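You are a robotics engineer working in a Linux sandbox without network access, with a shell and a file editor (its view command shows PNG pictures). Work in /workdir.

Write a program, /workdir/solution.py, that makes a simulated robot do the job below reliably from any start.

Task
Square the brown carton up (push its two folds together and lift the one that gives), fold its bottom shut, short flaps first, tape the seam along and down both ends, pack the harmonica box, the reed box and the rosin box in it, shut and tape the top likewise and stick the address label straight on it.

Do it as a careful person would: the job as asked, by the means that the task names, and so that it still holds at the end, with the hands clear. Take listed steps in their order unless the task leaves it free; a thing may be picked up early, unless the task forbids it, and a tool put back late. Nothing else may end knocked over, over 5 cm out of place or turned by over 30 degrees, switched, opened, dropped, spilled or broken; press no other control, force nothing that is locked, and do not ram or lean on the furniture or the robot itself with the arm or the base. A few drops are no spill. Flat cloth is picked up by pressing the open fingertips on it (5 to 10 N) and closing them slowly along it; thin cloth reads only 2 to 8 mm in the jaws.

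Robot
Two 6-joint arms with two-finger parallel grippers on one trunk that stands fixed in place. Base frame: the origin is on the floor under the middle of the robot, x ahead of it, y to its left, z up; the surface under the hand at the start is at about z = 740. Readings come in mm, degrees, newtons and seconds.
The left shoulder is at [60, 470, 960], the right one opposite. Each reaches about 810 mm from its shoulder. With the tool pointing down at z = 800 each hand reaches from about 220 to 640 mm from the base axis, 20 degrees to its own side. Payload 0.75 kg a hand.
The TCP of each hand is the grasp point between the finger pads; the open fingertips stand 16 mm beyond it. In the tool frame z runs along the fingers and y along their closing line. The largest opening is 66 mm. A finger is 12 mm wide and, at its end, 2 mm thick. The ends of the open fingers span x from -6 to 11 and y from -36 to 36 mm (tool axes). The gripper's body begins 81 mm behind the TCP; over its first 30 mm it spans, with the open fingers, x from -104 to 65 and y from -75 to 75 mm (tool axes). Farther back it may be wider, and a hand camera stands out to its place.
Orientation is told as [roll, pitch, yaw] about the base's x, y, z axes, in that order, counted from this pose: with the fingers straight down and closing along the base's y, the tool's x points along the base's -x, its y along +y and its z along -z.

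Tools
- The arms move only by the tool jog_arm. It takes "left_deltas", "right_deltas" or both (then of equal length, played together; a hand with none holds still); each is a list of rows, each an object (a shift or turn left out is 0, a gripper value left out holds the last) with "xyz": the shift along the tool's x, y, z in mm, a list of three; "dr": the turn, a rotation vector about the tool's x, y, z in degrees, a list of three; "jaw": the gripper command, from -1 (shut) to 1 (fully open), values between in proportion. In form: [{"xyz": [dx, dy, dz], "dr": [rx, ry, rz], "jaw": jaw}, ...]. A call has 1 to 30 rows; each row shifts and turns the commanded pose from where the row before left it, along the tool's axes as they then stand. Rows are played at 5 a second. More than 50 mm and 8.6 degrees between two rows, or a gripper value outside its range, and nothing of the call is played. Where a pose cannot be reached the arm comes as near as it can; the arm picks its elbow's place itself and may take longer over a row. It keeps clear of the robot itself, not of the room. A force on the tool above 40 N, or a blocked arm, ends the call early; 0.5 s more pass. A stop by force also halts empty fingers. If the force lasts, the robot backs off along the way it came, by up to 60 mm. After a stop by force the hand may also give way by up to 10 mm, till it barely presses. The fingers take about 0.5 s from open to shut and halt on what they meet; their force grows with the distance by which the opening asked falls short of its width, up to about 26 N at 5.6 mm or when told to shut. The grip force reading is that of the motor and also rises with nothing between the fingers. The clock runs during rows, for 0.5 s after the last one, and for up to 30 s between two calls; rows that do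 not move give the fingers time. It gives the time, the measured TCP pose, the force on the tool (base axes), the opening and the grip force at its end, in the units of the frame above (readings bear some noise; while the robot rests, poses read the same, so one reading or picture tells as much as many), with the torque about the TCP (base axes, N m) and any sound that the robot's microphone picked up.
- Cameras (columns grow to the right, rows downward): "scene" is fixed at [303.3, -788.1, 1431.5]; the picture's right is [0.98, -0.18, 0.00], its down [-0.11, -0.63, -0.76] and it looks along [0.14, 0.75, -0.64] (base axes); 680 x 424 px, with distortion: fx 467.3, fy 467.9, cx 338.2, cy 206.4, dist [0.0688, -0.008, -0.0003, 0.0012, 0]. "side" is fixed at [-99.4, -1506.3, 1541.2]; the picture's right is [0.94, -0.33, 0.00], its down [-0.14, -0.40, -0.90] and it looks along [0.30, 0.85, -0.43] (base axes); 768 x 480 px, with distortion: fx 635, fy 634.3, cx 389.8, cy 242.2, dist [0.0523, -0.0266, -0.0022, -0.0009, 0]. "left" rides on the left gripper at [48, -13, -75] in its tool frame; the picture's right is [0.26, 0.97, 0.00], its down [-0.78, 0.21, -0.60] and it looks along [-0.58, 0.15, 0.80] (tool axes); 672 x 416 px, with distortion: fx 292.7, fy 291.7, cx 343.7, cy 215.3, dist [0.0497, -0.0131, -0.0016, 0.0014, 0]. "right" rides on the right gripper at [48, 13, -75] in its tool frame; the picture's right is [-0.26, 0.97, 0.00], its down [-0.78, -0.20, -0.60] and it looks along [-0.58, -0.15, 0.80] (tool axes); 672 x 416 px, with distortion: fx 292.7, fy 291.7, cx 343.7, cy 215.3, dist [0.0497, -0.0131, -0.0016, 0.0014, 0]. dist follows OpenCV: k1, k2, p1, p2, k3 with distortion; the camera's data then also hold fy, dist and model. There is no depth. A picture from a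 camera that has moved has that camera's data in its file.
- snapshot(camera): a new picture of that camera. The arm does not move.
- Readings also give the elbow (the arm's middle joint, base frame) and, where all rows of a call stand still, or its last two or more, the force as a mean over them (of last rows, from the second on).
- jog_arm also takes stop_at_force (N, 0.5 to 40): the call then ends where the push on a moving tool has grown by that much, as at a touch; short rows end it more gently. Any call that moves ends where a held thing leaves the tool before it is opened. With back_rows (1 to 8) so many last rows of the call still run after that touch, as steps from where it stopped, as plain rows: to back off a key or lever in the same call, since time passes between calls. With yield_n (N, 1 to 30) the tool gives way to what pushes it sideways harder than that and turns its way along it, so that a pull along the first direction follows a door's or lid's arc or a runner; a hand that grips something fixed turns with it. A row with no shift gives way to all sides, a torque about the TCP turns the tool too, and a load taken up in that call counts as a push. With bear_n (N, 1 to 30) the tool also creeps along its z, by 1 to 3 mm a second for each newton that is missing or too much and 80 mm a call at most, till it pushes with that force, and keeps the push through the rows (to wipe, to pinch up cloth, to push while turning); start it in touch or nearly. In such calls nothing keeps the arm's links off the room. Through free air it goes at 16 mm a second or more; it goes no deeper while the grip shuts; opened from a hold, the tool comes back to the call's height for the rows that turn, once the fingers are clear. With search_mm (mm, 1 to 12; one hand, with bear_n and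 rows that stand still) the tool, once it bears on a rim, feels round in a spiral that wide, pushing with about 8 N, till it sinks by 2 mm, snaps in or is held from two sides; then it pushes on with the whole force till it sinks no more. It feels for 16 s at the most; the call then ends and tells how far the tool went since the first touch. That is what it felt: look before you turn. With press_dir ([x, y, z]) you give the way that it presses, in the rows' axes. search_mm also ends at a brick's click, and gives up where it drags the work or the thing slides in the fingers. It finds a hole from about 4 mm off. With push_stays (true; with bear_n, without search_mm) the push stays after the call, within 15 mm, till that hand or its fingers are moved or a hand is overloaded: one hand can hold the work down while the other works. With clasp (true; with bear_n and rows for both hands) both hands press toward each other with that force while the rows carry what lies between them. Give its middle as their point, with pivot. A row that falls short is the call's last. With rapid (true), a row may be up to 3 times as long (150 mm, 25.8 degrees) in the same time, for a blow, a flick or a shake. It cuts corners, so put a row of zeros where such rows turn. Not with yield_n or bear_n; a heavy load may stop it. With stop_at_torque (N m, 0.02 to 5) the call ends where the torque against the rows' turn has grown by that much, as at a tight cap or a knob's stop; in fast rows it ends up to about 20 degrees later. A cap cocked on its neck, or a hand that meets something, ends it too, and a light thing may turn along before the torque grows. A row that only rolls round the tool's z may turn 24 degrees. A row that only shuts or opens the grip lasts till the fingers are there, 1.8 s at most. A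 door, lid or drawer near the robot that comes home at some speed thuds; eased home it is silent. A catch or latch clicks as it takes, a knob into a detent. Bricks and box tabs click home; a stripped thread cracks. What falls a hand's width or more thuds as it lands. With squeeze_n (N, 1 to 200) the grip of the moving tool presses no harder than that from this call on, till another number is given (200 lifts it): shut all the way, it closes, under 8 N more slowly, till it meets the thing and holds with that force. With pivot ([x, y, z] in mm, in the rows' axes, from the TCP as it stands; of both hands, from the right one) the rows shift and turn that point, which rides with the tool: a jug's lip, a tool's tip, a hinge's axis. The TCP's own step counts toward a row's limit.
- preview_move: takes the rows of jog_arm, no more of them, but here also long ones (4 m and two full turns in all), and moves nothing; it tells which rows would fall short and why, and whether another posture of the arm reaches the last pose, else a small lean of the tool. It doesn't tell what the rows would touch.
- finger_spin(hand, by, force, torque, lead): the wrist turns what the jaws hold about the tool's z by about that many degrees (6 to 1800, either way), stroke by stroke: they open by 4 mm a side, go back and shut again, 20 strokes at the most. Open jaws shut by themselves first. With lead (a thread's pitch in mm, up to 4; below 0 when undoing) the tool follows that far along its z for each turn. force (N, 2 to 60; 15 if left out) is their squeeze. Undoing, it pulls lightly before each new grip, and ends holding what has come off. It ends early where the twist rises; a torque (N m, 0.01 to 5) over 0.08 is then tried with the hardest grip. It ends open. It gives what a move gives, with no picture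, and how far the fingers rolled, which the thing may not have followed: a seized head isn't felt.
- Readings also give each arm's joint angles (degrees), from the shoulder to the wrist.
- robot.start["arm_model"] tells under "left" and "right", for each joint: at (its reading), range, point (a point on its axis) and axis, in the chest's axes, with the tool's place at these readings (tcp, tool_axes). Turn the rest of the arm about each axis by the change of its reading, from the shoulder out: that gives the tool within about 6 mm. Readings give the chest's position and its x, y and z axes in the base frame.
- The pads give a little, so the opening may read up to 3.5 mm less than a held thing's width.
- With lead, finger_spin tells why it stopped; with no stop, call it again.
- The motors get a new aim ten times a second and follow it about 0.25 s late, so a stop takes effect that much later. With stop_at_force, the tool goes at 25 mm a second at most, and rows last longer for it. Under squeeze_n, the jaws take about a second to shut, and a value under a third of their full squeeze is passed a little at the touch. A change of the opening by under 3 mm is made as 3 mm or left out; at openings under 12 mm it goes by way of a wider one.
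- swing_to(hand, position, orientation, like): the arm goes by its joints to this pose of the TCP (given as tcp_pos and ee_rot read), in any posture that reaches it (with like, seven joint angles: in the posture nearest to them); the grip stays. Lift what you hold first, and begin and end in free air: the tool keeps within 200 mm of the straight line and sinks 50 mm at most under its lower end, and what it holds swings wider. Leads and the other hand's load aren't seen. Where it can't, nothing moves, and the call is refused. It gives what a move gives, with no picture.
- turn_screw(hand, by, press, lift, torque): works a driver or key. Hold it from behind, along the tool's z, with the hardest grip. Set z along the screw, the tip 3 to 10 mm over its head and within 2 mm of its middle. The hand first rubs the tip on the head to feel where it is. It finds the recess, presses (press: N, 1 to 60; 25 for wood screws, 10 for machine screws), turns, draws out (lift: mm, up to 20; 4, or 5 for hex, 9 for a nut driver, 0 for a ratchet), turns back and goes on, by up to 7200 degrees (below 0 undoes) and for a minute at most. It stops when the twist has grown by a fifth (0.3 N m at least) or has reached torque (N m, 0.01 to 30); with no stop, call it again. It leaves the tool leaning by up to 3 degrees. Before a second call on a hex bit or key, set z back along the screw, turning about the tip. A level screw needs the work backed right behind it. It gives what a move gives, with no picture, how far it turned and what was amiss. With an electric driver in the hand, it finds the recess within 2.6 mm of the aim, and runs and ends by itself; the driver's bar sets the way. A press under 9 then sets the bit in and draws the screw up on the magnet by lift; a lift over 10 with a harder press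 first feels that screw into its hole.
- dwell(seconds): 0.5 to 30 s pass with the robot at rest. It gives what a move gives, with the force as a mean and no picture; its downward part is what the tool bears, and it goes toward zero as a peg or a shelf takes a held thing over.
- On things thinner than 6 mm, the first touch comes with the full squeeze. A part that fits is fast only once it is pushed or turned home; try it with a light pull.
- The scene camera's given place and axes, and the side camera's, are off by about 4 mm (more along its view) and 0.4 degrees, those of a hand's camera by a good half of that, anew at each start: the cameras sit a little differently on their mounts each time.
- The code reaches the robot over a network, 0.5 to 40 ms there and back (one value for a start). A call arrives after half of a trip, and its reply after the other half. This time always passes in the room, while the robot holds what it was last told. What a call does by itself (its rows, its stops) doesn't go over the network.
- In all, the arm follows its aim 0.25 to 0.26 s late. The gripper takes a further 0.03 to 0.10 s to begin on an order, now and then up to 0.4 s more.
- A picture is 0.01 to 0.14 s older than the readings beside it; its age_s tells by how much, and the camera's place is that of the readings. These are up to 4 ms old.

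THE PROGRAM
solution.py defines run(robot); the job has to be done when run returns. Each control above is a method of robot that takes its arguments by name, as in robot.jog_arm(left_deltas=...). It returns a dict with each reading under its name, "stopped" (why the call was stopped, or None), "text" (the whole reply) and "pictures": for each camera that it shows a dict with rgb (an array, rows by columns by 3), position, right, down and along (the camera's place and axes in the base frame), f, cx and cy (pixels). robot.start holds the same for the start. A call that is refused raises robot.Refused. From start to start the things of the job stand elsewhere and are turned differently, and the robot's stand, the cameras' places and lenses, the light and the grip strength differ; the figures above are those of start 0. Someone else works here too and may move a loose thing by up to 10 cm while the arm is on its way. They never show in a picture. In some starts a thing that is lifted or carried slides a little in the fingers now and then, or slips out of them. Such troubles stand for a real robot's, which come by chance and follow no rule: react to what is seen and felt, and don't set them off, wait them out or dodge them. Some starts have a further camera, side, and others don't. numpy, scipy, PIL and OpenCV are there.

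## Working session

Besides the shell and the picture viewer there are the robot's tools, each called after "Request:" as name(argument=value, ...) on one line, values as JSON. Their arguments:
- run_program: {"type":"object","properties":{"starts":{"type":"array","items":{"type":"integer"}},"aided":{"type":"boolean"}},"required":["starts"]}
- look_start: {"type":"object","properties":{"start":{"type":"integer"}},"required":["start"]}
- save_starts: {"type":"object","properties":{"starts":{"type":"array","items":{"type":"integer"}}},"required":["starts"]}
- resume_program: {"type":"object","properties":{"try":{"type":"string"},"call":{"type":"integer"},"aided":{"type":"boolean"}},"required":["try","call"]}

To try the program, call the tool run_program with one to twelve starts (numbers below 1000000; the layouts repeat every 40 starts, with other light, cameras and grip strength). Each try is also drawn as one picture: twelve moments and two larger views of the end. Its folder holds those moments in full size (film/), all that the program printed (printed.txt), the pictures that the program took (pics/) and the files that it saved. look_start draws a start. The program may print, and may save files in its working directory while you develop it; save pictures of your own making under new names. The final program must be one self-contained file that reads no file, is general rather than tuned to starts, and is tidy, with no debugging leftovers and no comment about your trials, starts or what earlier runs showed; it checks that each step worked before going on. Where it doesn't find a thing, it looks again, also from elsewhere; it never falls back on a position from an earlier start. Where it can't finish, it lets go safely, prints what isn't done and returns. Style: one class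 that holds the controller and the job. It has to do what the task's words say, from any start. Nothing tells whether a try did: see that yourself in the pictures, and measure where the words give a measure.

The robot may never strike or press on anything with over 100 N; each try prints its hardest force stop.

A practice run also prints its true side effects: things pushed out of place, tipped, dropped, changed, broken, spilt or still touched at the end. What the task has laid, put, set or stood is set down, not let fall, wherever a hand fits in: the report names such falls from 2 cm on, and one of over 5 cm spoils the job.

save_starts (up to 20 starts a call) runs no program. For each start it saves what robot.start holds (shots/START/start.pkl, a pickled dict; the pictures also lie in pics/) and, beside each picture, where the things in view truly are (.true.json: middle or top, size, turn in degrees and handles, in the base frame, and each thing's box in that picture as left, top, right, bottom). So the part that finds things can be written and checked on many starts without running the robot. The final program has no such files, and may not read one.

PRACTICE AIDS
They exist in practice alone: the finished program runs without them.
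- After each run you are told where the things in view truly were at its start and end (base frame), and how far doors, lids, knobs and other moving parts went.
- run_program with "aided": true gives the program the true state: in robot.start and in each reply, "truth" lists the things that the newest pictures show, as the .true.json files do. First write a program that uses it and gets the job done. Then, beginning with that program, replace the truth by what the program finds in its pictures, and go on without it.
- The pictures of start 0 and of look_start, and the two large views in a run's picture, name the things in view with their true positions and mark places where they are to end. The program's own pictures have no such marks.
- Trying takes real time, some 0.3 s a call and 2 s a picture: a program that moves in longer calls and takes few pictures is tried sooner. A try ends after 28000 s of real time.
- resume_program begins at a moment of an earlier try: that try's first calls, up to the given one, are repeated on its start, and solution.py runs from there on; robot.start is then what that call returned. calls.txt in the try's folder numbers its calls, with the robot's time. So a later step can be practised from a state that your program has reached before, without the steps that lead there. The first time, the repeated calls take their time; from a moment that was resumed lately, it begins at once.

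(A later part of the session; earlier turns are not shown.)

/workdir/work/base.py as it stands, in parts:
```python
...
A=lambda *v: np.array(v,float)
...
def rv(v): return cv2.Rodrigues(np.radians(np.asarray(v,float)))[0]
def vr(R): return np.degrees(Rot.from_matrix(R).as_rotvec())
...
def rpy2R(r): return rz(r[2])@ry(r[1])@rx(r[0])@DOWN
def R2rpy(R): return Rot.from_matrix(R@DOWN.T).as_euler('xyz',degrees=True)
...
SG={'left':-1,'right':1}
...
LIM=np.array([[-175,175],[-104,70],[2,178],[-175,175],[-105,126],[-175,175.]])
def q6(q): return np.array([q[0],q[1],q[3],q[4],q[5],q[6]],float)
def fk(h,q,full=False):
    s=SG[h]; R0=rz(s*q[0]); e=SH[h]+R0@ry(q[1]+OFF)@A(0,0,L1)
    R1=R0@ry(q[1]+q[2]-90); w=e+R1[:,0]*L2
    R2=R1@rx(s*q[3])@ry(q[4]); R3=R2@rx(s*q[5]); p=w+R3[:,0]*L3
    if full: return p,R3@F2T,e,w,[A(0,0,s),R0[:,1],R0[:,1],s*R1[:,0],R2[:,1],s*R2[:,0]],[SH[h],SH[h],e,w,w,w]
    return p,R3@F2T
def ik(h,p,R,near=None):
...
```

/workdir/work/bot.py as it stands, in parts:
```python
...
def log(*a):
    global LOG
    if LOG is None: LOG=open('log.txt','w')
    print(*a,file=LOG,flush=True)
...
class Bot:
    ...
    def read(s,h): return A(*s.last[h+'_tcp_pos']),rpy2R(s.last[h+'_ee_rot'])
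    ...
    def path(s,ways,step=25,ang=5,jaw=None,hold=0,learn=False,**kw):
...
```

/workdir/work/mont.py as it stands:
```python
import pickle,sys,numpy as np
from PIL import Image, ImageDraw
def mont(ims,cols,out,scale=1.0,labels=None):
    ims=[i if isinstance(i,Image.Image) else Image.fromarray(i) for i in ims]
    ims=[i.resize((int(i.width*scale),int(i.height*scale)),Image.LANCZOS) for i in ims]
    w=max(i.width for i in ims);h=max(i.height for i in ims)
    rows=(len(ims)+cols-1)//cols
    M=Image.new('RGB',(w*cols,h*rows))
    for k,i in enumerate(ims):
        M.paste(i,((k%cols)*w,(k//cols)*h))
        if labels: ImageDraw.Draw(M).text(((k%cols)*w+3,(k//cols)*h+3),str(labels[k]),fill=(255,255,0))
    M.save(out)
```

Request:
run_program(starts=[0,2,14,32], aided=true)

```text
start 0: the program ran to its end; ended at 11 s after 4 calls; force stops 0; side effects: none; picture: runs/023_start0/film.png
truly, at the start (base frame, mm): brown carton middle [359.0, -225.0, 742.0], turned -4.0 degrees; harmonica box middle [417.0, 184.0, 755.0], turned -66.0 degrees; brown carton inside top [356.0, -270.0, 828.0], turned -4.0 degrees; reed box middle [359.0, 9.0, 753.0], turned 139.0 degrees; rosin box middle [317.0, 203.0, 754.0], turned 127.0 degrees; address label middle [549.0, 38.0, 815.0], turned -92.0 degrees; brown carton back bottom flap middle [523.0, -329.0, 752.0], turned to 0.0 degrees (shut 90.0, open 0.0); brown carton right bottom flap middle [558.0, -327.0, 745.0], turned to -0.0 degrees (shut 90.0, open 0.0); brown carton front bottom flap middle [353.0, -319.0, 742.0], turned to 0.0 degrees (shut 90.0, open 0.0); brown carton back wall middle [529.0, -235.0, 752.0], turned to 178.0 degrees (shut 90.0, open 0.0); brown carton left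 bottom flap middle [319.0, -313.0, 749.0], turned to 0.0 degrees (shut 90.0, open 0.0); brown carton left wall middle [324.0, -223.0, 749.0], turned to 2.0 degrees (shut 90.0, open 0.0); label feeder middle [575.0, 37.0, 777.0], turned -92.0 degrees; brown carton left top flap middle [330.0, -133.0, 749.0], turned to 0.0 degrees (shut 90.0, open 0.0); brown carton front top flap middle [365.0, -131.0, 742.0], turned to 0.0 degrees (shut 90.0, open 0.0); brown carton back top flap middle [534.0, -142.0, 752.0], turned to 0.0 degrees (shut 90.0, open 0.0)
truly, at the end (base frame, mm): brown carton middle [359.0, -225.0, 742.0], turned -4.0 degrees; harmonica box middle [417.0, 184.0, 755.0], turned -66.0 degrees; brown carton inside top [356.0, -270.0, 828.0], turned -4.0 degrees; reed box middle [359.0, 9.0, 753.0], turned 139.0 degrees; rosin box middle [317.0, 203.0, 754.0], turned 127.0 degrees; address label middle [549.0, 38.0, 815.0], turned -92.0 degrees
truly, parts that move: brown carton back bottom flap turns from 90 (shut) to 0 (open) degrees: 0 at the start, 0 to 0 on the way, 0 at the end; brown carton right bottom flap turns from 90 (shut) to 0 (open) degrees: -0 at the start, -0 to -0 on the way, -0 at the end; brown carton front bottom flap turns from 90 (shut) to 0 (open) degrees: 0 at the start, 0 to 0 on the way, 0 at the end; brown carton back wall turns from 90 (shut) to 0 (open) degrees: 178 at the start, 178 to 178 on the way, 178 at the end; brown carton left bottom flap turns from 90 (shut) to 0 (open) degrees: 0 at the start, 0 to 0 on the way, 0 at the end; brown carton left wall turns from 90 (shut) to 0 (open) degrees: 2 at the start, 2 to 2 on the way, 2 at the end; brown carton left top flap turns from 90 (shut) to 0 (open) degrees: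 0 at the start, 0 to 0 on the way, 0 at the end; brown carton front top flap turns from 90 (shut) to 0 (open) degrees: 0 at the start, 0 to 0 on the way, 0 at the end

start 2: the program ran to its end; ended at 11 s after 4 calls; force stops 0; side effects: none; picture: runs/023_start2/film.png
truly, at the start (base frame, mm): brown carton middle [329.0, -125.0, 742.0], turned -63.0 degrees; harmonica box middle [266.0, 123.0, 755.0], turned 100.0 degrees; brown carton inside top [289.0, -145.0, 828.0], turned -63.0 degrees; reed box middle [372.0, 89.0, 753.0], turned -172.0 degrees; rosin box middle [415.0, 247.0, 754.0], turned 38.0 degrees; address label middle [583.0, 7.0, 815.0], turned -87.0 degrees; brown carton left wall middle [313.0, -93.0, 749.0], turned to 2.0 degrees (shut 90.0, open 0.0); brown carton left bottom flap middle [233.0, -134.0, 749.0], turned to 0.0 degrees (shut 90.0, open 0.0); brown carton front bottom flap middle [245.0, -167.0, 742.0], turned to 0.0 degrees (shut 90.0, open 0.0); brown carton left top flap middle [394.0, -53.0, 749.0], turned to 0.0 degrees (shut 90.0, open 0.0); brown carton front top flap middle [413.0, -82.0, 742.0], turned to 0.0 degrees (shut 90.0, open 0.0); brown carton back wall middle [406.0, -276.0, 752.0], turned to 178.0 degrees (shut 90.0, open 0.0); brown carton back bottom flap middle [322.0, -319.0, 752.0], turned to 0.0 degrees (shut 90.0, open 0.0); brown carton back top flap middle [489.0, -234.0, 752.0], turned to 0.0 degrees (shut 90.0, open 0.0); brown carton right wall middle [421.0, -308.0, 745.0], turned to 2.0 degrees (shut 90.0, open 0.0); brown carton right bottom flap middle [341.0, -348.0, 745.0], turned to -0.0 degrees (shut 90.0, open 0.0)
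truly, at the end (base frame, mm): brown carton middle [329.0, -125.0, 742.0], turned -63.0 degrees; harmonica box middle [266.0, 123.0, 755.0], turned 100.0 degrees; brown carton inside top [289.0, -145.0, 828.0], turned -63.0 degrees; reed box middle [372.0, 89.0, 753.0], turned -172.0 degrees; rosin box middle [415.0, 247.0, 754.0], turned 38.0 degrees; address label middle [583.0, 7.0, 815.0], turned -87.0 degrees
truly, parts that move: brown carton left wall turns from 90 (shut) to 0 (open) degrees: 2 at the start, 2 to 2 on the way, 2 at the end; brown carton left bottom flap turns from 90 (shut) to 0 (open) degrees: 0 at the start, 0 to 0 on the way, 0 at the end; brown carton front bottom flap turns from 90 (shut) to 0 (open) degrees: 0 at the start, 0 to 0 on the way, 0 at the end; brown carton left top flap turns from 90 (shut) to 0 (open) degrees: 0 at the start, 0 to 0 on the way, 0 at the end; brown carton front top flap turns from 90 (shut) to 0 (open) degrees: 0 at the start, 0 to 0 on the way, 0 at the end; brown carton back wall turns from 90 (shut) to 0 (open) degrees: 178 at the start, 178 to 178 on the way, 178 at the end; brown carton back bottom flap turns from 90 (shut) to 0 (open) degrees: 0 at the start, 0 to 0 on the way, 0 at the end; brown carton back top flap turns from 90 (shut) to 0 (open) degrees: 0 at the start, 0 to 0 on the way, 0 at the end

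start 14: the program ran to its end; ended at 11 s after 4 calls; force stops 0; side effects: none; picture: runs/023_start14/film.png
truly, at the start (base frame, mm): brown carton middle [300.0, -222.0, 742.0], turned -86.0 degrees; harmonica box middle [241.0, 19.0, 755.0], turned -108.0 degrees; brown carton inside top [256.0, -225.0, 828.0], turned -86.0 degrees; reed box middle [401.0, -13.0, 753.0], turned 57.0 degrees; rosin box middle [348.0, 146.0, 754.0], turned 59.0 degrees; address label middle [581.0, -91.0, 815.0], turned -68.0 degrees; brown carton left top flap middle [387.0, -181.0, 749.0], turned to 0.0 degrees (shut 90.0, open 0.0); brown carton left wall middle [298.0, -187.0, 749.0], turned to 2.0 degrees (shut 90.0, open 0.0); brown carton back top flap middle [406.0, -385.0, 752.0], turned to 0.0 degrees (shut 90.0, open 0.0); brown carton back wall middle [312.0, -391.0, 752.0], turned to 178.0 degrees (shut 90.0, open 0.0); brown carton front top flap middle [394.0, -215.0, 742.0], turned to 0.0 degrees (shut 90.0, open 0.0); brown carton right top flap middle [404.0, -420.0, 745.0], turned to -0.0 degrees (shut 90.0, open 0.0); label feeder middle [605.0, -81.0, 777.0], turned -68.0 degrees; brown carton right wall middle [314.0, -427.0, 745.0], turned to 2.0 degrees (shut 90.0, open 0.0); brown carton left bottom flap middle [208.0, -193.0, 749.0], turned to 0.0 degrees (shut 90.0, open 0.0); brown carton back bottom flap middle [218.0, -398.0, 752.0], turned to 0.0 degrees (shut 90.0, open 0.0)
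truly, at the end (base frame, mm): brown carton middle [300.0, -222.0, 742.0], turned -86.0 degrees; harmonica box middle [241.0, 19.0, 755.0], turned -108.0 degrees; brown carton inside top [256.0, -225.0, 828.0], turned -86.0 degrees; reed box middle [401.0, -13.0, 753.0], turned 57.0 degrees; rosin box middle [348.0, 146.0, 754.0], turned 59.0 degrees; address label middle [581.0, -91.0, 815.0], turned -68.0 degrees
truly, parts that move: brown carton left top flap turns from 90 (shut) to 0 (open) degrees: 0 at the start, 0 to 0 on the way, 0 at the end; brown carton left wall turns from 90 (shut) to 0 (open) degrees: 2 at the start, 2 to 2 on the way, 2 at the end; brown carton back top flap turns from 90 (shut) to 0 (open) degrees: 0 at the start, 0 to 0 on the way, 0 at the end; brown carton back wall turns from 90 (shut) to 0 (open) degrees: 178 at the start, 178 to 178 on the way, 178 at the end; brown carton front top flap turns from 90 (shut) to 0 (open) degrees: 0 at the start, 0 to 0 on the way, 0 at the end; brown carton right top flap turns from 90 (shut) to 0 (open) degrees: -0 at the start, -0 to -0 on the way, -0 at the end; brown carton right wall turns from 90 (shut) to 0 (open) degrees: 2 at the start, 2 to 2 on the way, 2 at the end; brown carton left bottom flap turns from 90 (shut) to 0 (open) degrees: 0 at the start, 0 to 0 on the way, 0 at the end

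start 32: the program ran to its end; ended at 11 s after 4 calls; force stops 0; side effects: none; picture: runs/023_start32/film.png
truly, at the start (base frame, mm): brown carton middle [477.0, -244.0, 742.0], turned -108.0 degrees; harmonica box middle [325.0, 91.0, 755.0], turned 95.0 degrees; brown carton inside top [434.0, -231.0, 828.0], turned -108.0 degrees; reed box middle [462.0, 22.0, 753.0], turned -113.0 degrees; rosin box middle [428.0, 129.0, 754.0], turned -124.0 degrees; address label middle [599.0, 49.0, 815.0], turned -86.0 degrees; brown carton left bottom flap middle [402.0, -183.0, 749.0], turned to 0.0 degrees (shut 90.0, open 0.0); brown carton front bottom flap middle [387.0, -216.0, 742.0], turned to 0.0 degrees (shut 90.0, open 0.0); brown carton left wall middle [487.0, -211.0, 749.0], turned to 2.0 degrees (shut 90.0, open 0.0); brown carton back bottom flap middle [336.0, -378.0, 752.0], turned to 0.0 degrees (shut 90.0, open 0.0); label feeder middle [625.0, 51.0, 777.0], turned -86.0 degrees; brown carton back wall middle [425.0, -406.0, 752.0], turned to 178.0 degrees (shut 90.0, open 0.0); brown carton right bottom flap middle [329.0, -412.0, 745.0], turned to -0.0 degrees (shut 90.0, open 0.0); brown carton left top flap middle [573.0, -238.0, 749.0], turned to 0.0 degrees (shut 90.0, open 0.0); brown carton front top flap middle [566.0, -272.0, 742.0], turned to 0.0 degrees (shut 90.0, open 0.0); brown carton right wall middle [415.0, -440.0, 745.0], turned to 2.0 degrees (shut 90.0, open 0.0)
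truly, at the end (base frame, mm): brown carton middle [477.0, -244.0, 742.0], turned -108.0 degrees; harmonica box middle [325.0, 91.0, 755.0], turned 95.0 degrees; brown carton inside top [434.0, -231.0, 828.0], turned -108.0 degrees; reed box middle [462.0, 22.0, 753.0], turned -113.0 degrees; rosin box middle [428.0, 129.0, 754.0], turned -124.0 degrees; address label middle [599.0, 49.0, 815.0], turned -86.0 degrees
truly, parts that move: brown carton left bottom flap turns from 90 (shut) to 0 (open) degrees: 0 at the start, 0 to 0 on the way, 0 at the end; brown carton front bottom flap turns from 90 (shut) to 0 (open) degrees: 0 at the start, 0 to 0 on the way, 0 at the end; brown carton left wall turns from 90 (shut) to 0 (open) degrees: 2 at the start, 2 to 2 on the way, 2 at the end; brown carton back bottom flap turns from 90 (shut) to 0 (open) degrees: 0 at the start, 0 to 0 on the way, 0 at the end; brown carton back wall turns from 90 (shut) to 0 (open) degrees: 178 at the start, 178 to 178 on the way, 178 at the end; brown carton right bottom flap turns from 90 (shut) to 0 (open) degrees: -0 at the start, -0 to -0 on the way, -0 at the end; brown carton left top flap turns from 90 (shut) to 0 (open) degrees: 0 at the start, 0 to 0 on the way, 0 at the end; brown carton front top flap turns from 90 (shut) to 0 (open) degrees: 0 at the start, 0 to 0 on the way, 0 at the end
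```

```bash
cd /workdir; python3 - <<'E'
import sys,glob; sys.path.insert(0,'work')
from mont import *
I=[]
for r in sorted(glob.glob('runs/*'))[-4:]:
    print(r,open(r+'/log.txt').read())
    I+=[Image.open(sorted(glob.glob(r+'/pics/*_%s.png'%h))[-1]) for h in ('left','right')]
mont(I,2,'work/c1.png',.85)
E
```

```text
runs/023_start0 None

runs/023_start14 None

runs/023_start2 None

runs/023_start32 None
```

View /workdir/work/c1.png

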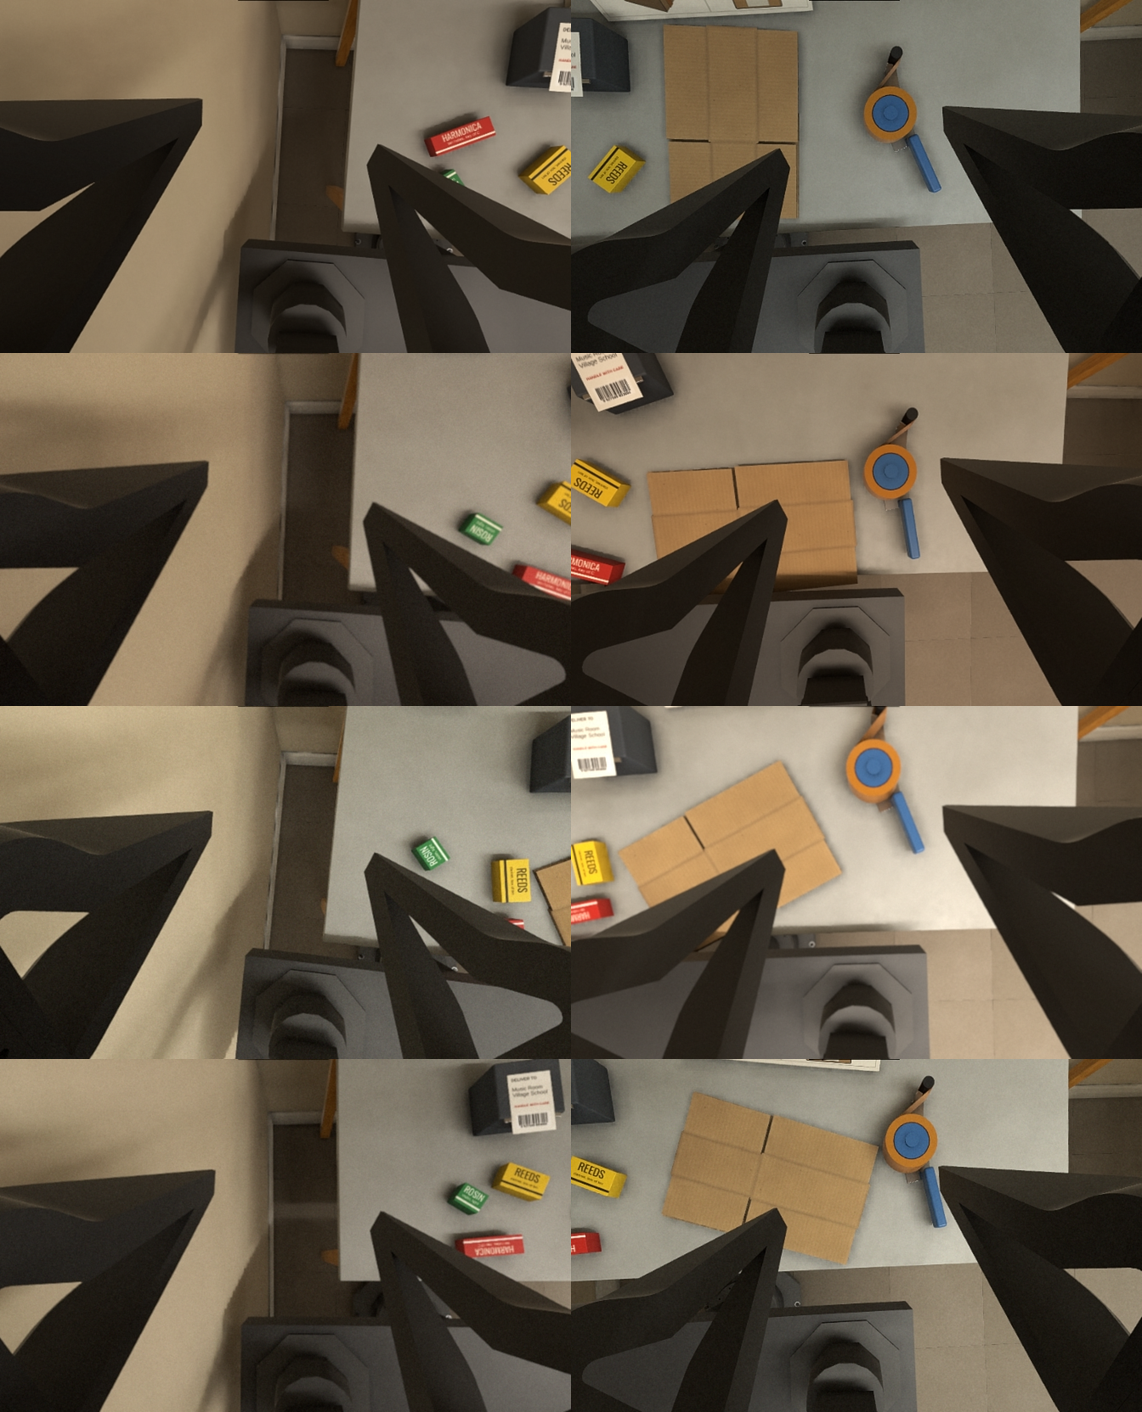

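```bash
cd /workdir
cat > solution.py <<'E'
import sys; sys.path.insert(0,'/workdir/work')
from base import *
def run(robot):
    rng=np.random.default_rng(int(abs(robot.start['left_tcp_pos'][1])*10)); last=robot.start
    cmd={h:(A(*last[h+'_tcp_pos']),rpy2R(last[h+'_ee_rot'])) for h in SG}; qc={h:ik(h,*cmd[h],q6(last[h+'_joint angles']))[0] for h in SG}; D=[]
    def ok(h,q):
        p,R,e,w,_,_=fk(h,q,True); s=-SG[h]
        return 900<p[2]<1300 and 260<p[0]<560 and 130<s*p[1]<520 and w[2]>960 and w[0]>200 and s*w[1]<540 and s*w[1]>130 and q[4]>15
    for it in range(90):
        tg={}
        for h in SG:
            for k in range(100000):
                q=qc[h]+rng.normal(size=6)*A(15,15,20,30,20,40)*(1,.15,.06)[it%3]
                if np.all(q>LIM[:,0]+10) and np.all(q<LIM[:,1]-10) and abs(q[3])<110 and q[4]<100 and ok(h,q): break
            tg[h]=q
        n=max(3,int(max(np.abs(tg[h]-qc[h]).sum() for h in SG)/7)+1); n=min(n,30); rows={}
        for h in SG:
            a,Ra=cmd[h]; rows[h+'_deltas']=[]
            for i in range(1,n+1):
                c,Rc=fk(h,qc[h]+(tg[h]-qc[h])*i/n); rows[h+'_deltas'].append({'xyz':[float(v) for v in Ra.T@(c-a)],'dr':[float(v) for v in vr(Ra.T@Rc)]}); a,Ra=c,Rc
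        try: r=robot.jog_arm(**rows)
        except robot.Refused as e: continue
        if r['stopped']: print(r['stopped']); break
        r2=robot.dwell(seconds=10) if it%9==0 else None
        for h in SG:
            D.append(dict(h=h,q0=qc[h],qc=tg[h],n=n,q=q6(r[h+'_joint angles']),p=r[h+'_tcp_pos'],r=r[h+'_ee_rot'],F=r[h+'_force'],M=r[h+'_moment'],late=None if r2 is None else (r2[h+'_tcp_pos'],r2[h+'_ee_rot'])))
            qc[h]=tg[h]; cmd[h]=fk(h,tg[h])
    pickle.dump(D,open('sag.pkl','wb'))
E
```

```text
(no output)
```

Request:
run_program(starts=[1,14], aided=true)

```text
start 1: the program ran to its end; ended at 306 s after 100 calls; force stops 0; side effects: none; picture: runs/024_start1/film.png
truly, at the start (base frame, mm): brown carton middle [390.0, -165.0, 742.0], turned -90.0 degrees; harmonica box middle [274.0, 33.0, 755.0], turned 102.0 degrees; brown carton inside top [345.0, -165.0, 828.0], turned -90.0 degrees; reed box middle [369.0, 109.0, 753.0], turned -75.0 degrees; rosin box middle [513.0, 178.0, 754.0], turned 156.0 degrees; address label middle [520.0, 70.0, 815.0], turned -90.0 degrees; brown carton back wall middle [390.0, -335.0, 752.0], turned to 178.0 degrees (shut 90.0, open 0.0); brown carton back top flap middle [484.0, -335.0, 752.0], turned to 0.0 degrees (shut 90.0, open 0.0); brown carton front top flap middle [484.0, -165.0, 742.0], turned to 0.0 degrees (shut 90.0, open 0.0); brown carton left wall middle [390.0, -130.0, 749.0], turned to 2.0 degrees (shut 90.0, open 0.0); brown carton left top flap middle [480.0, -130.0, 749.0], turned to 0.0 degrees (shut 90.0, open 0.0); brown carton back bottom flap middle [296.0, -335.0, 752.0], turned to 0.0 degrees (shut 90.0, open 0.0); brown carton front bottom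 flap middle [296.0, -165.0, 742.0], turned to 0.0 degrees (shut 90.0, open 0.0); brown carton left bottom flap middle [300.0, -130.0, 749.0], turned to 0.0 degrees (shut 90.0, open 0.0); label feeder middle [546.0, 70.0, 777.0], turned -90.0 degrees; blue tape gun middle [414.0, -586.0, 769.0], turned 10.0 degrees
truly, at the end (base frame, mm): brown carton middle [390.0, -165.0, 742.0], turned -90.0 degrees; harmonica box middle [274.0, 33.0, 755.0], turned 102.0 degrees; brown carton inside top [345.0, -165.0, 828.0], turned -90.0 degrees; reed box middle [369.0, 109.0, 753.0], turned -75.0 degrees; rosin box middle [513.0, 178.0, 754.0], turned 156.0 degrees; address label middle [520.0, 70.0, 815.0], turned -90.0 degrees; label feeder middle [546.0, 70.0, 777.0], turned -90.0 degrees
truly, parts that move: brown carton back wall turns from 90 (shut) to 0 (open) degrees: 178 at the start, 178 to 178 on the way, 178 at the end; brown carton back top flap turns from 90 (shut) to 0 (open) degrees: 0 at the start, 0 to 0 on the way, 0 at the end; brown carton front top flap turns from 90 (shut) to 0 (open) degrees: 0 at the start, 0 to 0 on the way, 0 at the end; brown carton left wall turns from 90 (shut) to 0 (open) degrees: 2 at the start, 2 to 2 on the way, 2 at the end; brown carton left top flap turns from 90 (shut) to 0 (open) degrees: 0 at the start, 0 to 0 on the way, 0 at the end; brown carton back bottom flap turns from 90 (shut) to 0 (open) degrees: 0 at the start, 0 to 0 on the way, 0 at the end; brown carton front bottom flap turns from 90 (shut) to 0 (open) degrees: 0 at the start, 0 to 0 on the way, 0 at the end; brown carton left bottom flap turns from 90 (shut) to 0 (open) degrees: 0 at the start, 0 to 0 on the way, 0 at the end

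start 14: the program ran to its end; ended at 295 s after 100 calls; force stops 0; side effects: none; picture: runs/024_start14/film.png
truly, at the start (base frame, mm): brown carton middle [300.0, -222.0, 742.0], turned -86.0 degrees; harmonica box middle [241.0, 19.0, 755.0], turned -108.0 degrees; brown carton inside top [256.0, -225.0, 828.0], turned -86.0 degrees; reed box middle [401.0, -13.0, 753.0], turned 57.0 degrees; rosin box middle [348.0, 146.0, 754.0], turned 59.0 degrees; address label middle [581.0, -91.0, 815.0], turned -68.0 degrees; brown carton left top flap middle [387.0, -181.0, 749.0], turned to 0.0 degrees (shut 90.0, open 0.0); brown carton left wall middle [298.0, -187.0, 749.0], turned to 2.0 degrees (shut 90.0, open 0.0); brown carton back top flap middle [406.0, -385.0, 752.0], turned to 0.0 degrees (shut 90.0, open 0.0); brown carton back wall middle [312.0, -391.0, 752.0], turned to 178.0 degrees (shut 90.0, open 0.0); brown carton front top flap middle [394.0, -215.0, 742.0], turned to 0.0 degrees (shut 90.0, open 0.0); brown carton right top flap middle [404.0, -420.0, 745.0], turned to -0.0 degrees (shut 90.0, open 0.0); label feeder middle [605.0, -81.0, 777.0], turned -68.0 degrees; brown carton right wall middle [314.0, -427.0, 745.0], turned to 2.0 degrees (shut 90.0, open 0.0); brown carton left bottom flap middle [208.0, -193.0, 749.0], turned to 0.0 degrees (shut 90.0, open 0.0); brown carton back bottom flap middle [218.0, -398.0, 752.0], turned to 0.0 degrees (shut 90.0, open 0.0)
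truly, at the end (base frame, mm): brown carton middle [300.0, -222.0, 742.0], turned -86.0 degrees; harmonica box middle [241.0, 19.0, 755.0], turned -108.0 degrees; brown carton inside top [256.0, -225.0, 828.0], turned -86.0 degrees; reed box middle [401.0, -13.0, 753.0], turned 57.0 degrees; rosin box middle [348.0, 146.0, 754.0], turned 59.0 degrees; address label middle [581.0, -91.0, 815.0], turned -68.0 degrees; brown carton back top flap middle [406.0, -385.0, 752.0], turned to 0.0 degrees (shut 90.0, open 0.0); brown carton front top flap middle [394.0, -215.0, 742.0], turned to 0.0 degrees (shut 90.0, open 0.0); brown carton back wall middle [312.0, -391.0, 752.0], turned to 178.0 degrees (shut 90.0, open 0.0); brown carton left top flap middle [387.0, -181.0, 749.0], turned to 0.0 degrees (shut 90.0, open 0.0); brown carton right top flap middle [404.0, -420.0, 745.0], turned to -0.0 degrees (shut 90.0, open 0.0); brown carton left wall middle [298.0, -187.0, 749.0], turned to 2.0 degrees (shut 90.0, open 0.0); brown carton right wall middle [314.0, -427.0, 745.0], turned to 2.0 degrees (shut 90.0, open 0.0); brown carton back bottom flap middle [218.0, -398.0, 752.0], turned to 0.0 degrees (shut 90.0, open 0.0); brown carton front bottom flap middle [206.0, -229.0, 742.0], turned to 0.0 degrees (shut 90.0, open 0.0); brown carton left bottom flap middle [208.0, -193.0, 749.0], turned to 0.0 degrees (shut 90.0, open 0.0)
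truly, parts that move: brown carton left top flap turns from 90 (shut) to 0 (open) degrees: 0 at the start, 0 to 0 on the way, 0 at the end; brown carton left wall turns from 90 (shut) to 0 (open) degrees: 2 at the start, 2 to 2 on the way, 2 at the end; brown carton back top flap turns from 90 (shut) to 0 (open) degrees: 0 at the start, 0 to 0 on the way, 0 at the end; brown carton back wall turns from 90 (shut) to 0 (open) degrees: 178 at the start, 178 to 178 on the way, 178 at the end; brown carton front top flap turns from 90 (shut) to 0 (open) degrees: 0 at the start, 0 to 0 on the way, 0 at the end; brown carton right top flap turns from 90 (shut) to 0 (open) degrees: -0 at the start, -0 to -0 on the way, -0 at the end; brown carton right wall turns from 90 (shut) to 0 (open) degrees: 2 at the start, 2 to 2 on the way, 2 at the end; brown carton left bottom flap turns from 90 (shut) to 0 (open) degrees: 0 at the start, 0 to 0 on the way, 0 at the end
```

```bash
cd /workdir; cat > work/sag.py <<'E'
from base import *
import glob
np.set_printoptions(suppress=True,linewidth=200,precision=2)
for f in sorted(glob.glob('/workdir/runs/*/sag.pkl')):
    D=pickle.load(open(f,'rb'))
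    for h in SG:
        d=[x for x in D if x['h']==h]; print(f,h,len(d))
        Q=np.array([ik(h,A(*x['p']),rpy2R(x['r']),x['q'])[0] for x in d]); E=Q-np.array([x['qc'] for x in d]); dq=np.array([x['qc']-x['q0'] for x in d])
        G=[]
        for x in d:
            p,R,e,w,ax,pt=fk(h,x['qc'],True); G.append([[ax[j]@np.cross(c-pt[j],[0,0,-1e-3]) for c in (e,w,p-100*R[:,2],p-100*R[:,2]-30*R[:,0])] for j in range(6)])
        G=np.array(G)
        for j in range(6):
            m=np.abs(dq[:,j])>2; s=np.sign(dq[m,j]); cols={0:[],1:[0,1,2],2:[1,2],3:[2,3],4:[2,3],5:[3]}[j]
            X=np.column_stack([np.ones(m.sum()),s,(dq[m,j]/np.array([x['n'] for x in d])[m])]+[G[m,j,c] for c in cols]+([s*np.abs(G[m,j,cols[-1]])] if cols else []))
            c=np.linalg.lstsq(X,E[m,j],rcond=None)[0]; c0=np.linalg.lstsq(X[:,:2],E[m,j],rcond=None)[0]
            print(j,m.sum(),'simple',c0,'%.2f'%np.std(E[m,j]-X[:,:2]@c0),' full',c,'%.2f'%np.std(E[m,j]-X@c))
        L=[(ik(h,A(*x['late'][0]),rpy2R(x['late'][1]),x['q'])[0]-q)*np.sign(x['qc']-x['q0']) for x,q in zip(d,Q) if x['late']]
        print(' creep in 10s along motion',np.mean(L,0),np.std(L,0))
E
cd work; python3 sag.py
```

```text
/workdir/runs/024_start1/sag.pkl left 90
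0 38 simple [-0.25 -0.14] 0.33  full [-0.25 -0.17  0.03] 0.33
1 43 simple [-0.1 -0.5] 0.29  full [-1.32  0.16 -0.17 -0.86  2.44  1.04 -1.48] 0.16
2 45 simple [ 0.52 -0.48] 0.31  full [ 1.99 -0.32 -0.22 -8.22  2.8   0.03] 0.26
3 53 simple [ 0.62 -0.22] 0.31  full [ 0.91 -0.11 -0.04 12.85 -7.57 -0.21] 0.27
4 50 simple [ 0.09 -0.19] 0.19  full [ 0.08 -0.12 -0.09 -2.88  2.28  0.3 ] 0.18
5 61 simple [-0.17 -0.31] 0.29  full [-0.27 -0.3  -0.02  9.01  0.43] 0.28
 creep in 10s along motion [0.07 0.16 0.24 0.09 0.09 0.08] [0.03 0.07 0.12 0.05 0.09 0.08]
/workdir/runs/024_start1/sag.pkl right 90
0 42 simple [-0.16 -0.21] 0.29  full [-0.16 -0.31  0.14] 0.28
1 37 simple [-0.25 -0.37] 0.32  full [ 1.42 -0.01 -0.11  8.95 -7.1   1.13 -1.22] 0.16
2 47 simple [ 0.47 -0.46] 0.27  full [-0.24 -0.48  0.03 -2.44  4.61  0.05] 0.19
3 58 simple [ 0.37 -0.24] 0.72  full [  0.49  -0.16  -0.11 -14.77  22.88   2.38] 0.59
4 41 simple [-0.11 -0.16] 0.31  full [ 0.04 -0.11 -0.14  5.91 -8.44  1.47] 0.27
5 61 simple [-0.49 -0.42] 0.60  full [ -0.4   -0.32   0.02 -12.96 -10.83] 0.57
 creep in 10s along motion [0.08 0.15 0.28 0.14 0.14 0.04] [0.06 0.04 0.11 0.15 0.2  0.14]
/workdir/runs/024_start14/sag.pkl left 90
0 37 simple [-0.49 -0.3 ] 0.36  full [-0.49 -0.34  0.05] 0.36
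1 39 simple [-0.39 -0.6 ] 0.49  full [-2.71 -0.68 -0.14 -1.23  8.83 -2.21  0.3 ] 0.30
2 50 simple [ 0.61 -0.47] 0.28  full [ 0.03 -0.76 -0.03 -3.56  5.47  1.02] 0.20
3 56 simple [ 0.86 -0.12] 0.41  full [ 0.94  0.28 -0.12  9.9  -9.31 -5.01] 0.31
4 51 simple [ 0.11 -0.12] 0.58  full [ 0.14 -0.09 -0.04  2.49 -5.85 -0.35] 0.56
5 58 simple [-0.4  -0.33] 0.38  full [-0.36 -0.26 -0.04  6.5   1.69] 0.37
 creep in 10s along motion [0.09 0.16 0.27 0.13 0.04 0.09] [0.06 0.1  0.11 0.09 0.1  0.11]
/workdir/runs/024_start14/sag.pkl right 90
0 35 simple [-0.02 -0.29] 0.16  full [-0.02 -0.23 -0.08] 0.16
1 41 simple [ 0.1 -0.5] 0.25  full [-2.22 -0.29 -0.03 -4.75  5.11  2.54 -0.59] 0.10
2 45 simple [ 0.   -0.54] 0.16  full [ 0.68 -0.66 -0.09 -1.67 -0.61  0.58] 0.15
3 57 simple [-0.03 -0.26] 0.39  full [ 0.01 -0.19 -0.04  3.57 -0.3  -0.2 ] 0.36
4 43 simple [ 0.18 -0.17] 0.23  full [ 0.13 -0.06 -0.11  7.16 -2.86  0.81] 0.19
5 59 simple [ 0.09 -0.37] 0.28  full [ 0.08 -0.32 -0.04 -0.75  2.96] 0.28
 creep in 10s along motion [ 0.11  0.08  0.24  0.01  0.08 -0.02] [0.06 0.04 0.09 0.23 0.12 0.14]
```

```bash
cd /workdir; cat > work/sag.py <<'E'
from base import *
import glob
np.set_printoptions(suppress=True,linewidth=200,precision=2)
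for f in sorted(glob.glob('/workdir/runs/024*/sag.pkl')):
    D=pickle.load(open(f,'rb'))
    for h in SG:
        d=[x for x in D if x['h']==h]; p0,R0=fk(h,d[0]['q0'])
        Q=np.array([ik(h,A(*x['p']),rpy2R(x['r']),x['q'])[0] for x in d]); dq=np.array([x['qc']-x['q0'] for x in d])
        G=[]
        for x in d:
            p,R,e,w,ax,pt=fk(h,x['qc'],True); G.append([[ax[j]@np.cross(c-pt[j],[0,0,-1e-3]) for c in (e,w,p-100*R[:,2],p-100*R[:,2]-30*R[:,0])] for j in range(6)])
        G=np.array(G); P=[fk(h,x['qc']) for x in d]
        def res(v,pr=False):
            M=rv(v[3:]); E=Q-np.array([ik(h,p0+v[:3]+M@(p-p0),M@R,x['qc'])[0] for (p,R),x in zip(P,d)]); out=[]
            for j in range(6):
                m=np.abs(dq[:,j])>1.5; s=np.sign(dq[m,j]); g={0:0*s,1:G[m,1]@A(1,1,1,0)/3,2:G[m,2]@A(0,1,1,0)/2,3:G[m,3,3],4:G[m,4,3],5:G[m,5,3]}[j]
                X=np.column_stack([s,(dq[m,j]/np.array([x['n'] for x in d])[m]),g,s*np.abs(g)]); c=np.linalg.lstsq(X,E[m,j],rcond=None)[0]; r=E[m,j]-X@c; out+=list(r)
                if pr: print(j,m.sum(),c,'rms %.2f mean %.2f g range %.2f %.2f'%(r.std(),r.mean(),g.min(),g.max()))
            return out
        v=least_squares(res,np.zeros(6)).x; print(f,h,v,R2rpy(rv(v[3:])@R0),R2rpy(R0)); res(v,True)
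E
cd work; python3 sag.py; cd ..; cat > solution.py <<'E'
import sys; sys.path.insert(0,'/workdir/work')
from bot import *
def run(robot):
    for rows in ([{'xyz':[0,0,0]}],[{'xyz':[-900,0,0]}],[{'xyz':[0,0,10]},{'xyz':[0,0,0],'dr':[0,0,200]}]):
        r=robot.preview_move(right_deltas=rows); log({k:v for k,v in r.items() if k not in('pictures','truth')})
E
```

```text
/workdir/runs/024_start1/sag.pkl left [-0.25 -1.17  8.86 -0.95 -0.73  0.04] [-0.05 -0.03 -0.16] [ 0.9  0.7 -0.2]
0 46 [-0.29  0.1   0.    0.  ] rms 0.12 mean 0.00 g range -0.00 -0.00
1 46 [-0.01 -0.14  2.48 -1.48] rms 0.16 mean 0.00 g range 0.12 0.44
2 55 [ 0.25 -0.17  2.27 -1.99] rms 0.26 mean 0.00 g range 0.20 0.33
3 56 [-0.1  -0.07  2.96 -0.63] rms 0.16 mean -0.02 g range -0.10 0.05
4 62 [-0.13 -0.05  1.46  0.47] rms 0.17 mean -0.02 g range -0.07 0.09
5 67 [-0.29 -0.02  0.94 -1.5 ] rms 0.21 mean -0.02 g range -0.01 0.03
/workdir/runs/024_start1/sag.pkl right [ 0.86  0.82  9.3   0.68 -1.28  0.2 ] [ 0.07 -0.29  0.4 ] [-0.6  1.   0.2]
0 46 [-0.28  0.    0.    0.  ] rms 0.16 mean -0.00 g range -0.00 -0.00
1 47 [-0.06 -0.12  3.22 -1.54] rms 0.11 mean 0.01 g range 0.06 0.36
2 53 [-0.53 -0.01  2.2   0.31] rms 0.18 mean 0.00 g range 0.21 0.35
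3 62 [-0.09 -0.09  6.38 -0.77] rms 0.28 mean -0.01 g range -0.09 0.06
4 49 [ 0.03 -0.19  2.97 -1.23] rms 0.20 mean -0.07 g range -0.05 0.10
5 66 [-0.34 -0.01  3.47 -3.17] rms 0.24 mean 0.07 g range -0.03 0.03
/workdir/runs/024_start14/sag.pkl left [-0.83  0.37 14.51 -1.35 -0.91 -0.13] [-0.14 -0.12 -0.43] [ 1.2  0.8 -0.3]
0 44 [-0.25 -0.04  0.    0.  ] rms 0.10 mean -0.00 g range -0.00 -0.00
1 44 [-0.14 -0.04  3.05 -1.57] rms 0.13 mean -0.02 g range 0.14 0.43
2 57 [-0.37 -0.15  2.23  0.09] rms 0.17 mean -0.00 g range 0.22 0.34
3 62 [ 0.14 -0.12  5.15 -2.77] rms 0.20 mean 0.01 g range -0.10 0.10
4 57 [-0.   -0.22  2.66  0.33] rms 0.13 mean -0.04 g range -0.07 0.09
5 65 [-0.39 -0.04  4.41  9.92] rms 0.22 mean 0.03 g range -0.03 0.02
/workdir/runs/024_start14/sag.pkl right [ 0.33 -0.08  6.93  0.43 -0.92 -0.13] [-0.17  0.07  0.08] [-0.6  1.   0.2]
0 46 [-0.35 -0.    0.    0.  ] rms 0.11 mean 0.00 g range 0.00 0.00
1 46 [-0.23 -0.02  3.41 -1.27] rms 0.14 mean -0.00 g range 0.14 0.32
2 50 [-0.66  0.01  1.58  0.38] rms 0.16 mean 0.01 g range 0.23 0.35
3 62 [ 0.03 -0.15  4.07 -0.53] rms 0.18 mean 0.01 g range -0.09 0.09
4 56 [-0.02 -0.12  1.4  -0.43] rms 0.20 mean -0.01 g range -0.02 0.10
5 66 [-0.32 -0.06  1.89  8.91] rms 0.24 mean -0.01 g range -0.03 0.02
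```

Request:
resume_program(try="019_start1", call=32)

```text
start 1: the program ran to its end; ended at 33 s after 3 calls; force stops 0; side effects: post gun is still touched; picture: runs/025_start1/film.png
truly, at the start (base frame, mm): brown carton middle [390.0, -165.0, 742.0], turned -90.0 degrees; harmonica box middle [274.0, 33.0, 755.0], turned 102.0 degrees; brown carton inside top [345.0, -165.0, 828.0], turned -90.0 degrees; reed box middle [369.0, 109.0, 753.0], turned -75.0 degrees; rosin box middle [513.0, 178.0, 754.0], turned 156.0 degrees; address label middle [520.0, 70.0, 815.0], turned -90.0 degrees; brown carton back wall middle [390.0, -335.0, 752.0], turned to 178.0 degrees (shut 90.0, open 0.0); brown carton back top flap middle [484.0, -335.0, 752.0], turned to 0.0 degrees (shut 90.0, open 0.0); brown carton front top flap middle [484.0, -165.0, 742.0], turned to 0.0 degrees (shut 90.0, open 0.0); brown carton left wall middle [390.0, -130.0, 749.0], turned to 2.0 degrees (shut 90.0, open 0.0); brown carton left top flap middle [480.0, -130.0, 749.0], turned to 0.0 degrees (shut 90.0, open 0.0); brown carton back bottom flap middle [296.0, -335.0, 752.0], turned to 0.0 degrees (shut 90.0, open 0.0); brown carton front bottom flap middle [296.0, -165.0, 742.0], turned to 0.0 degrees (shut 90.0, open 0.0); brown carton left bottom flap middle [300.0, -130.0, 749.0], turned to 0.0 degrees (shut 90.0, open 0.0); label feeder middle [546.0, 70.0, 777.0], turned -90.0 degrees; blue tape gun middle [414.0, -586.0, 769.0], turned 10.0 degrees
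truly, at the end (base frame, mm): brown carton middle [390.0, -165.0, 742.0], turned -90.0 degrees; harmonica box middle [274.0, 33.0, 755.0], turned 102.0 degrees; brown carton inside top [345.0, -165.0, 828.0], turned -90.0 degrees; reed box middle [369.0, 109.0, 753.0], turned -75.0 degrees; rosin box middle [513.0, 178.0, 754.0], turned 156.0 degrees; address label middle [520.0, 70.0, 815.0], turned -90.0 degrees; blue tape gun middle [389.0, -357.0, 915.0], turned -89.0 degrees; brown carton left wall middle [390.0, -130.0, 749.0], turned to 2.0 degrees (shut 90.0, open 0.0); brown carton left top flap middle [480.0, -130.0, 749.0], turned to 0.0 degrees (shut 90.0, open 0.0); brown carton front top flap middle [484.0, -165.0, 742.0], turned to 0.0 degrees (shut 90.0, open 0.0); brown carton left bottom flap middle [300.0, -130.0, 749.0], turned to 0.0 degrees (shut 90.0, open 0.0); brown carton front bottom flap middle [296.0, -165.0, 742.0], turned to 0.0 degrees (shut 90.0, open 0.0); brown carton back wall middle [390.0, -335.0, 752.0], turned to 178.0 degrees (shut 90.0, open 0.0); brown carton back top flap middle [484.0, -335.0, 752.0], turned to 0.0 degrees (shut 90.0, open 0.0); brown carton back bottom flap middle [296.0, -335.0, 752.0], turned to 0.0 degrees (shut 90.0, open 0.0); label feeder middle [546.0, 70.0, 777.0], turned -90.0 degrees
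truly, parts that move: brown carton back wall turns from 90 (shut) to 0 (open) degrees: 178 at the start, 178 to 178 on the way, 178 at the end; brown carton back top flap turns from 90 (shut) to 0 (open) degrees: 0 at the start, 0 to 0 on the way, 0 at the end; brown carton front top flap turns from 90 (shut) to 0 (open) degrees: 0 at the start, 0 to 0 on the way, 0 at the end; brown carton left wall turns from 90 (shut) to 0 (open) degrees: 2 at the start, 2 to 2 on the way, 2 at the end; brown carton left top flap turns from 90 (shut) to 0 (open) degrees: 0 at the start, 0 to 0 on the way, 0 at the end; brown carton back bottom flap turns from 90 (shut) to 0 (open) degrees: 0 at the start, 0 to 0 on the way, 0 at the end; brown carton front bottom flap turns from 90 (shut) to 0 (open) degrees: 0 at the start, 0 to 0 on the way, 0 at the end; brown carton left bottom flap turns from 90 (shut) to 0 (open) degrees: 0 at the start, 0 to 0 on the way, 0 at the end
```

```bash
cd /workdir; work/lg
```

```text
{'stopped': None, 'text': 'every row is in reach', 'every row is in reach': ''}
{'stopped': None, 'text': "right hand would fall short: row 1 (row 1: the arm would meet the robot's body; short by 782.0 mm and 0.0 degrees; no clear posture reaches the last pose from here)", 'right hand would fall short': "row 1 (row 1: the arm would meet the robot's body; short by 782.0 mm and 0.0 degrees; no clear posture reaches the last pose from here)"}
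{'stopped': None, 'text': 'every row is in reach', 'every row is in reach': ''}
```

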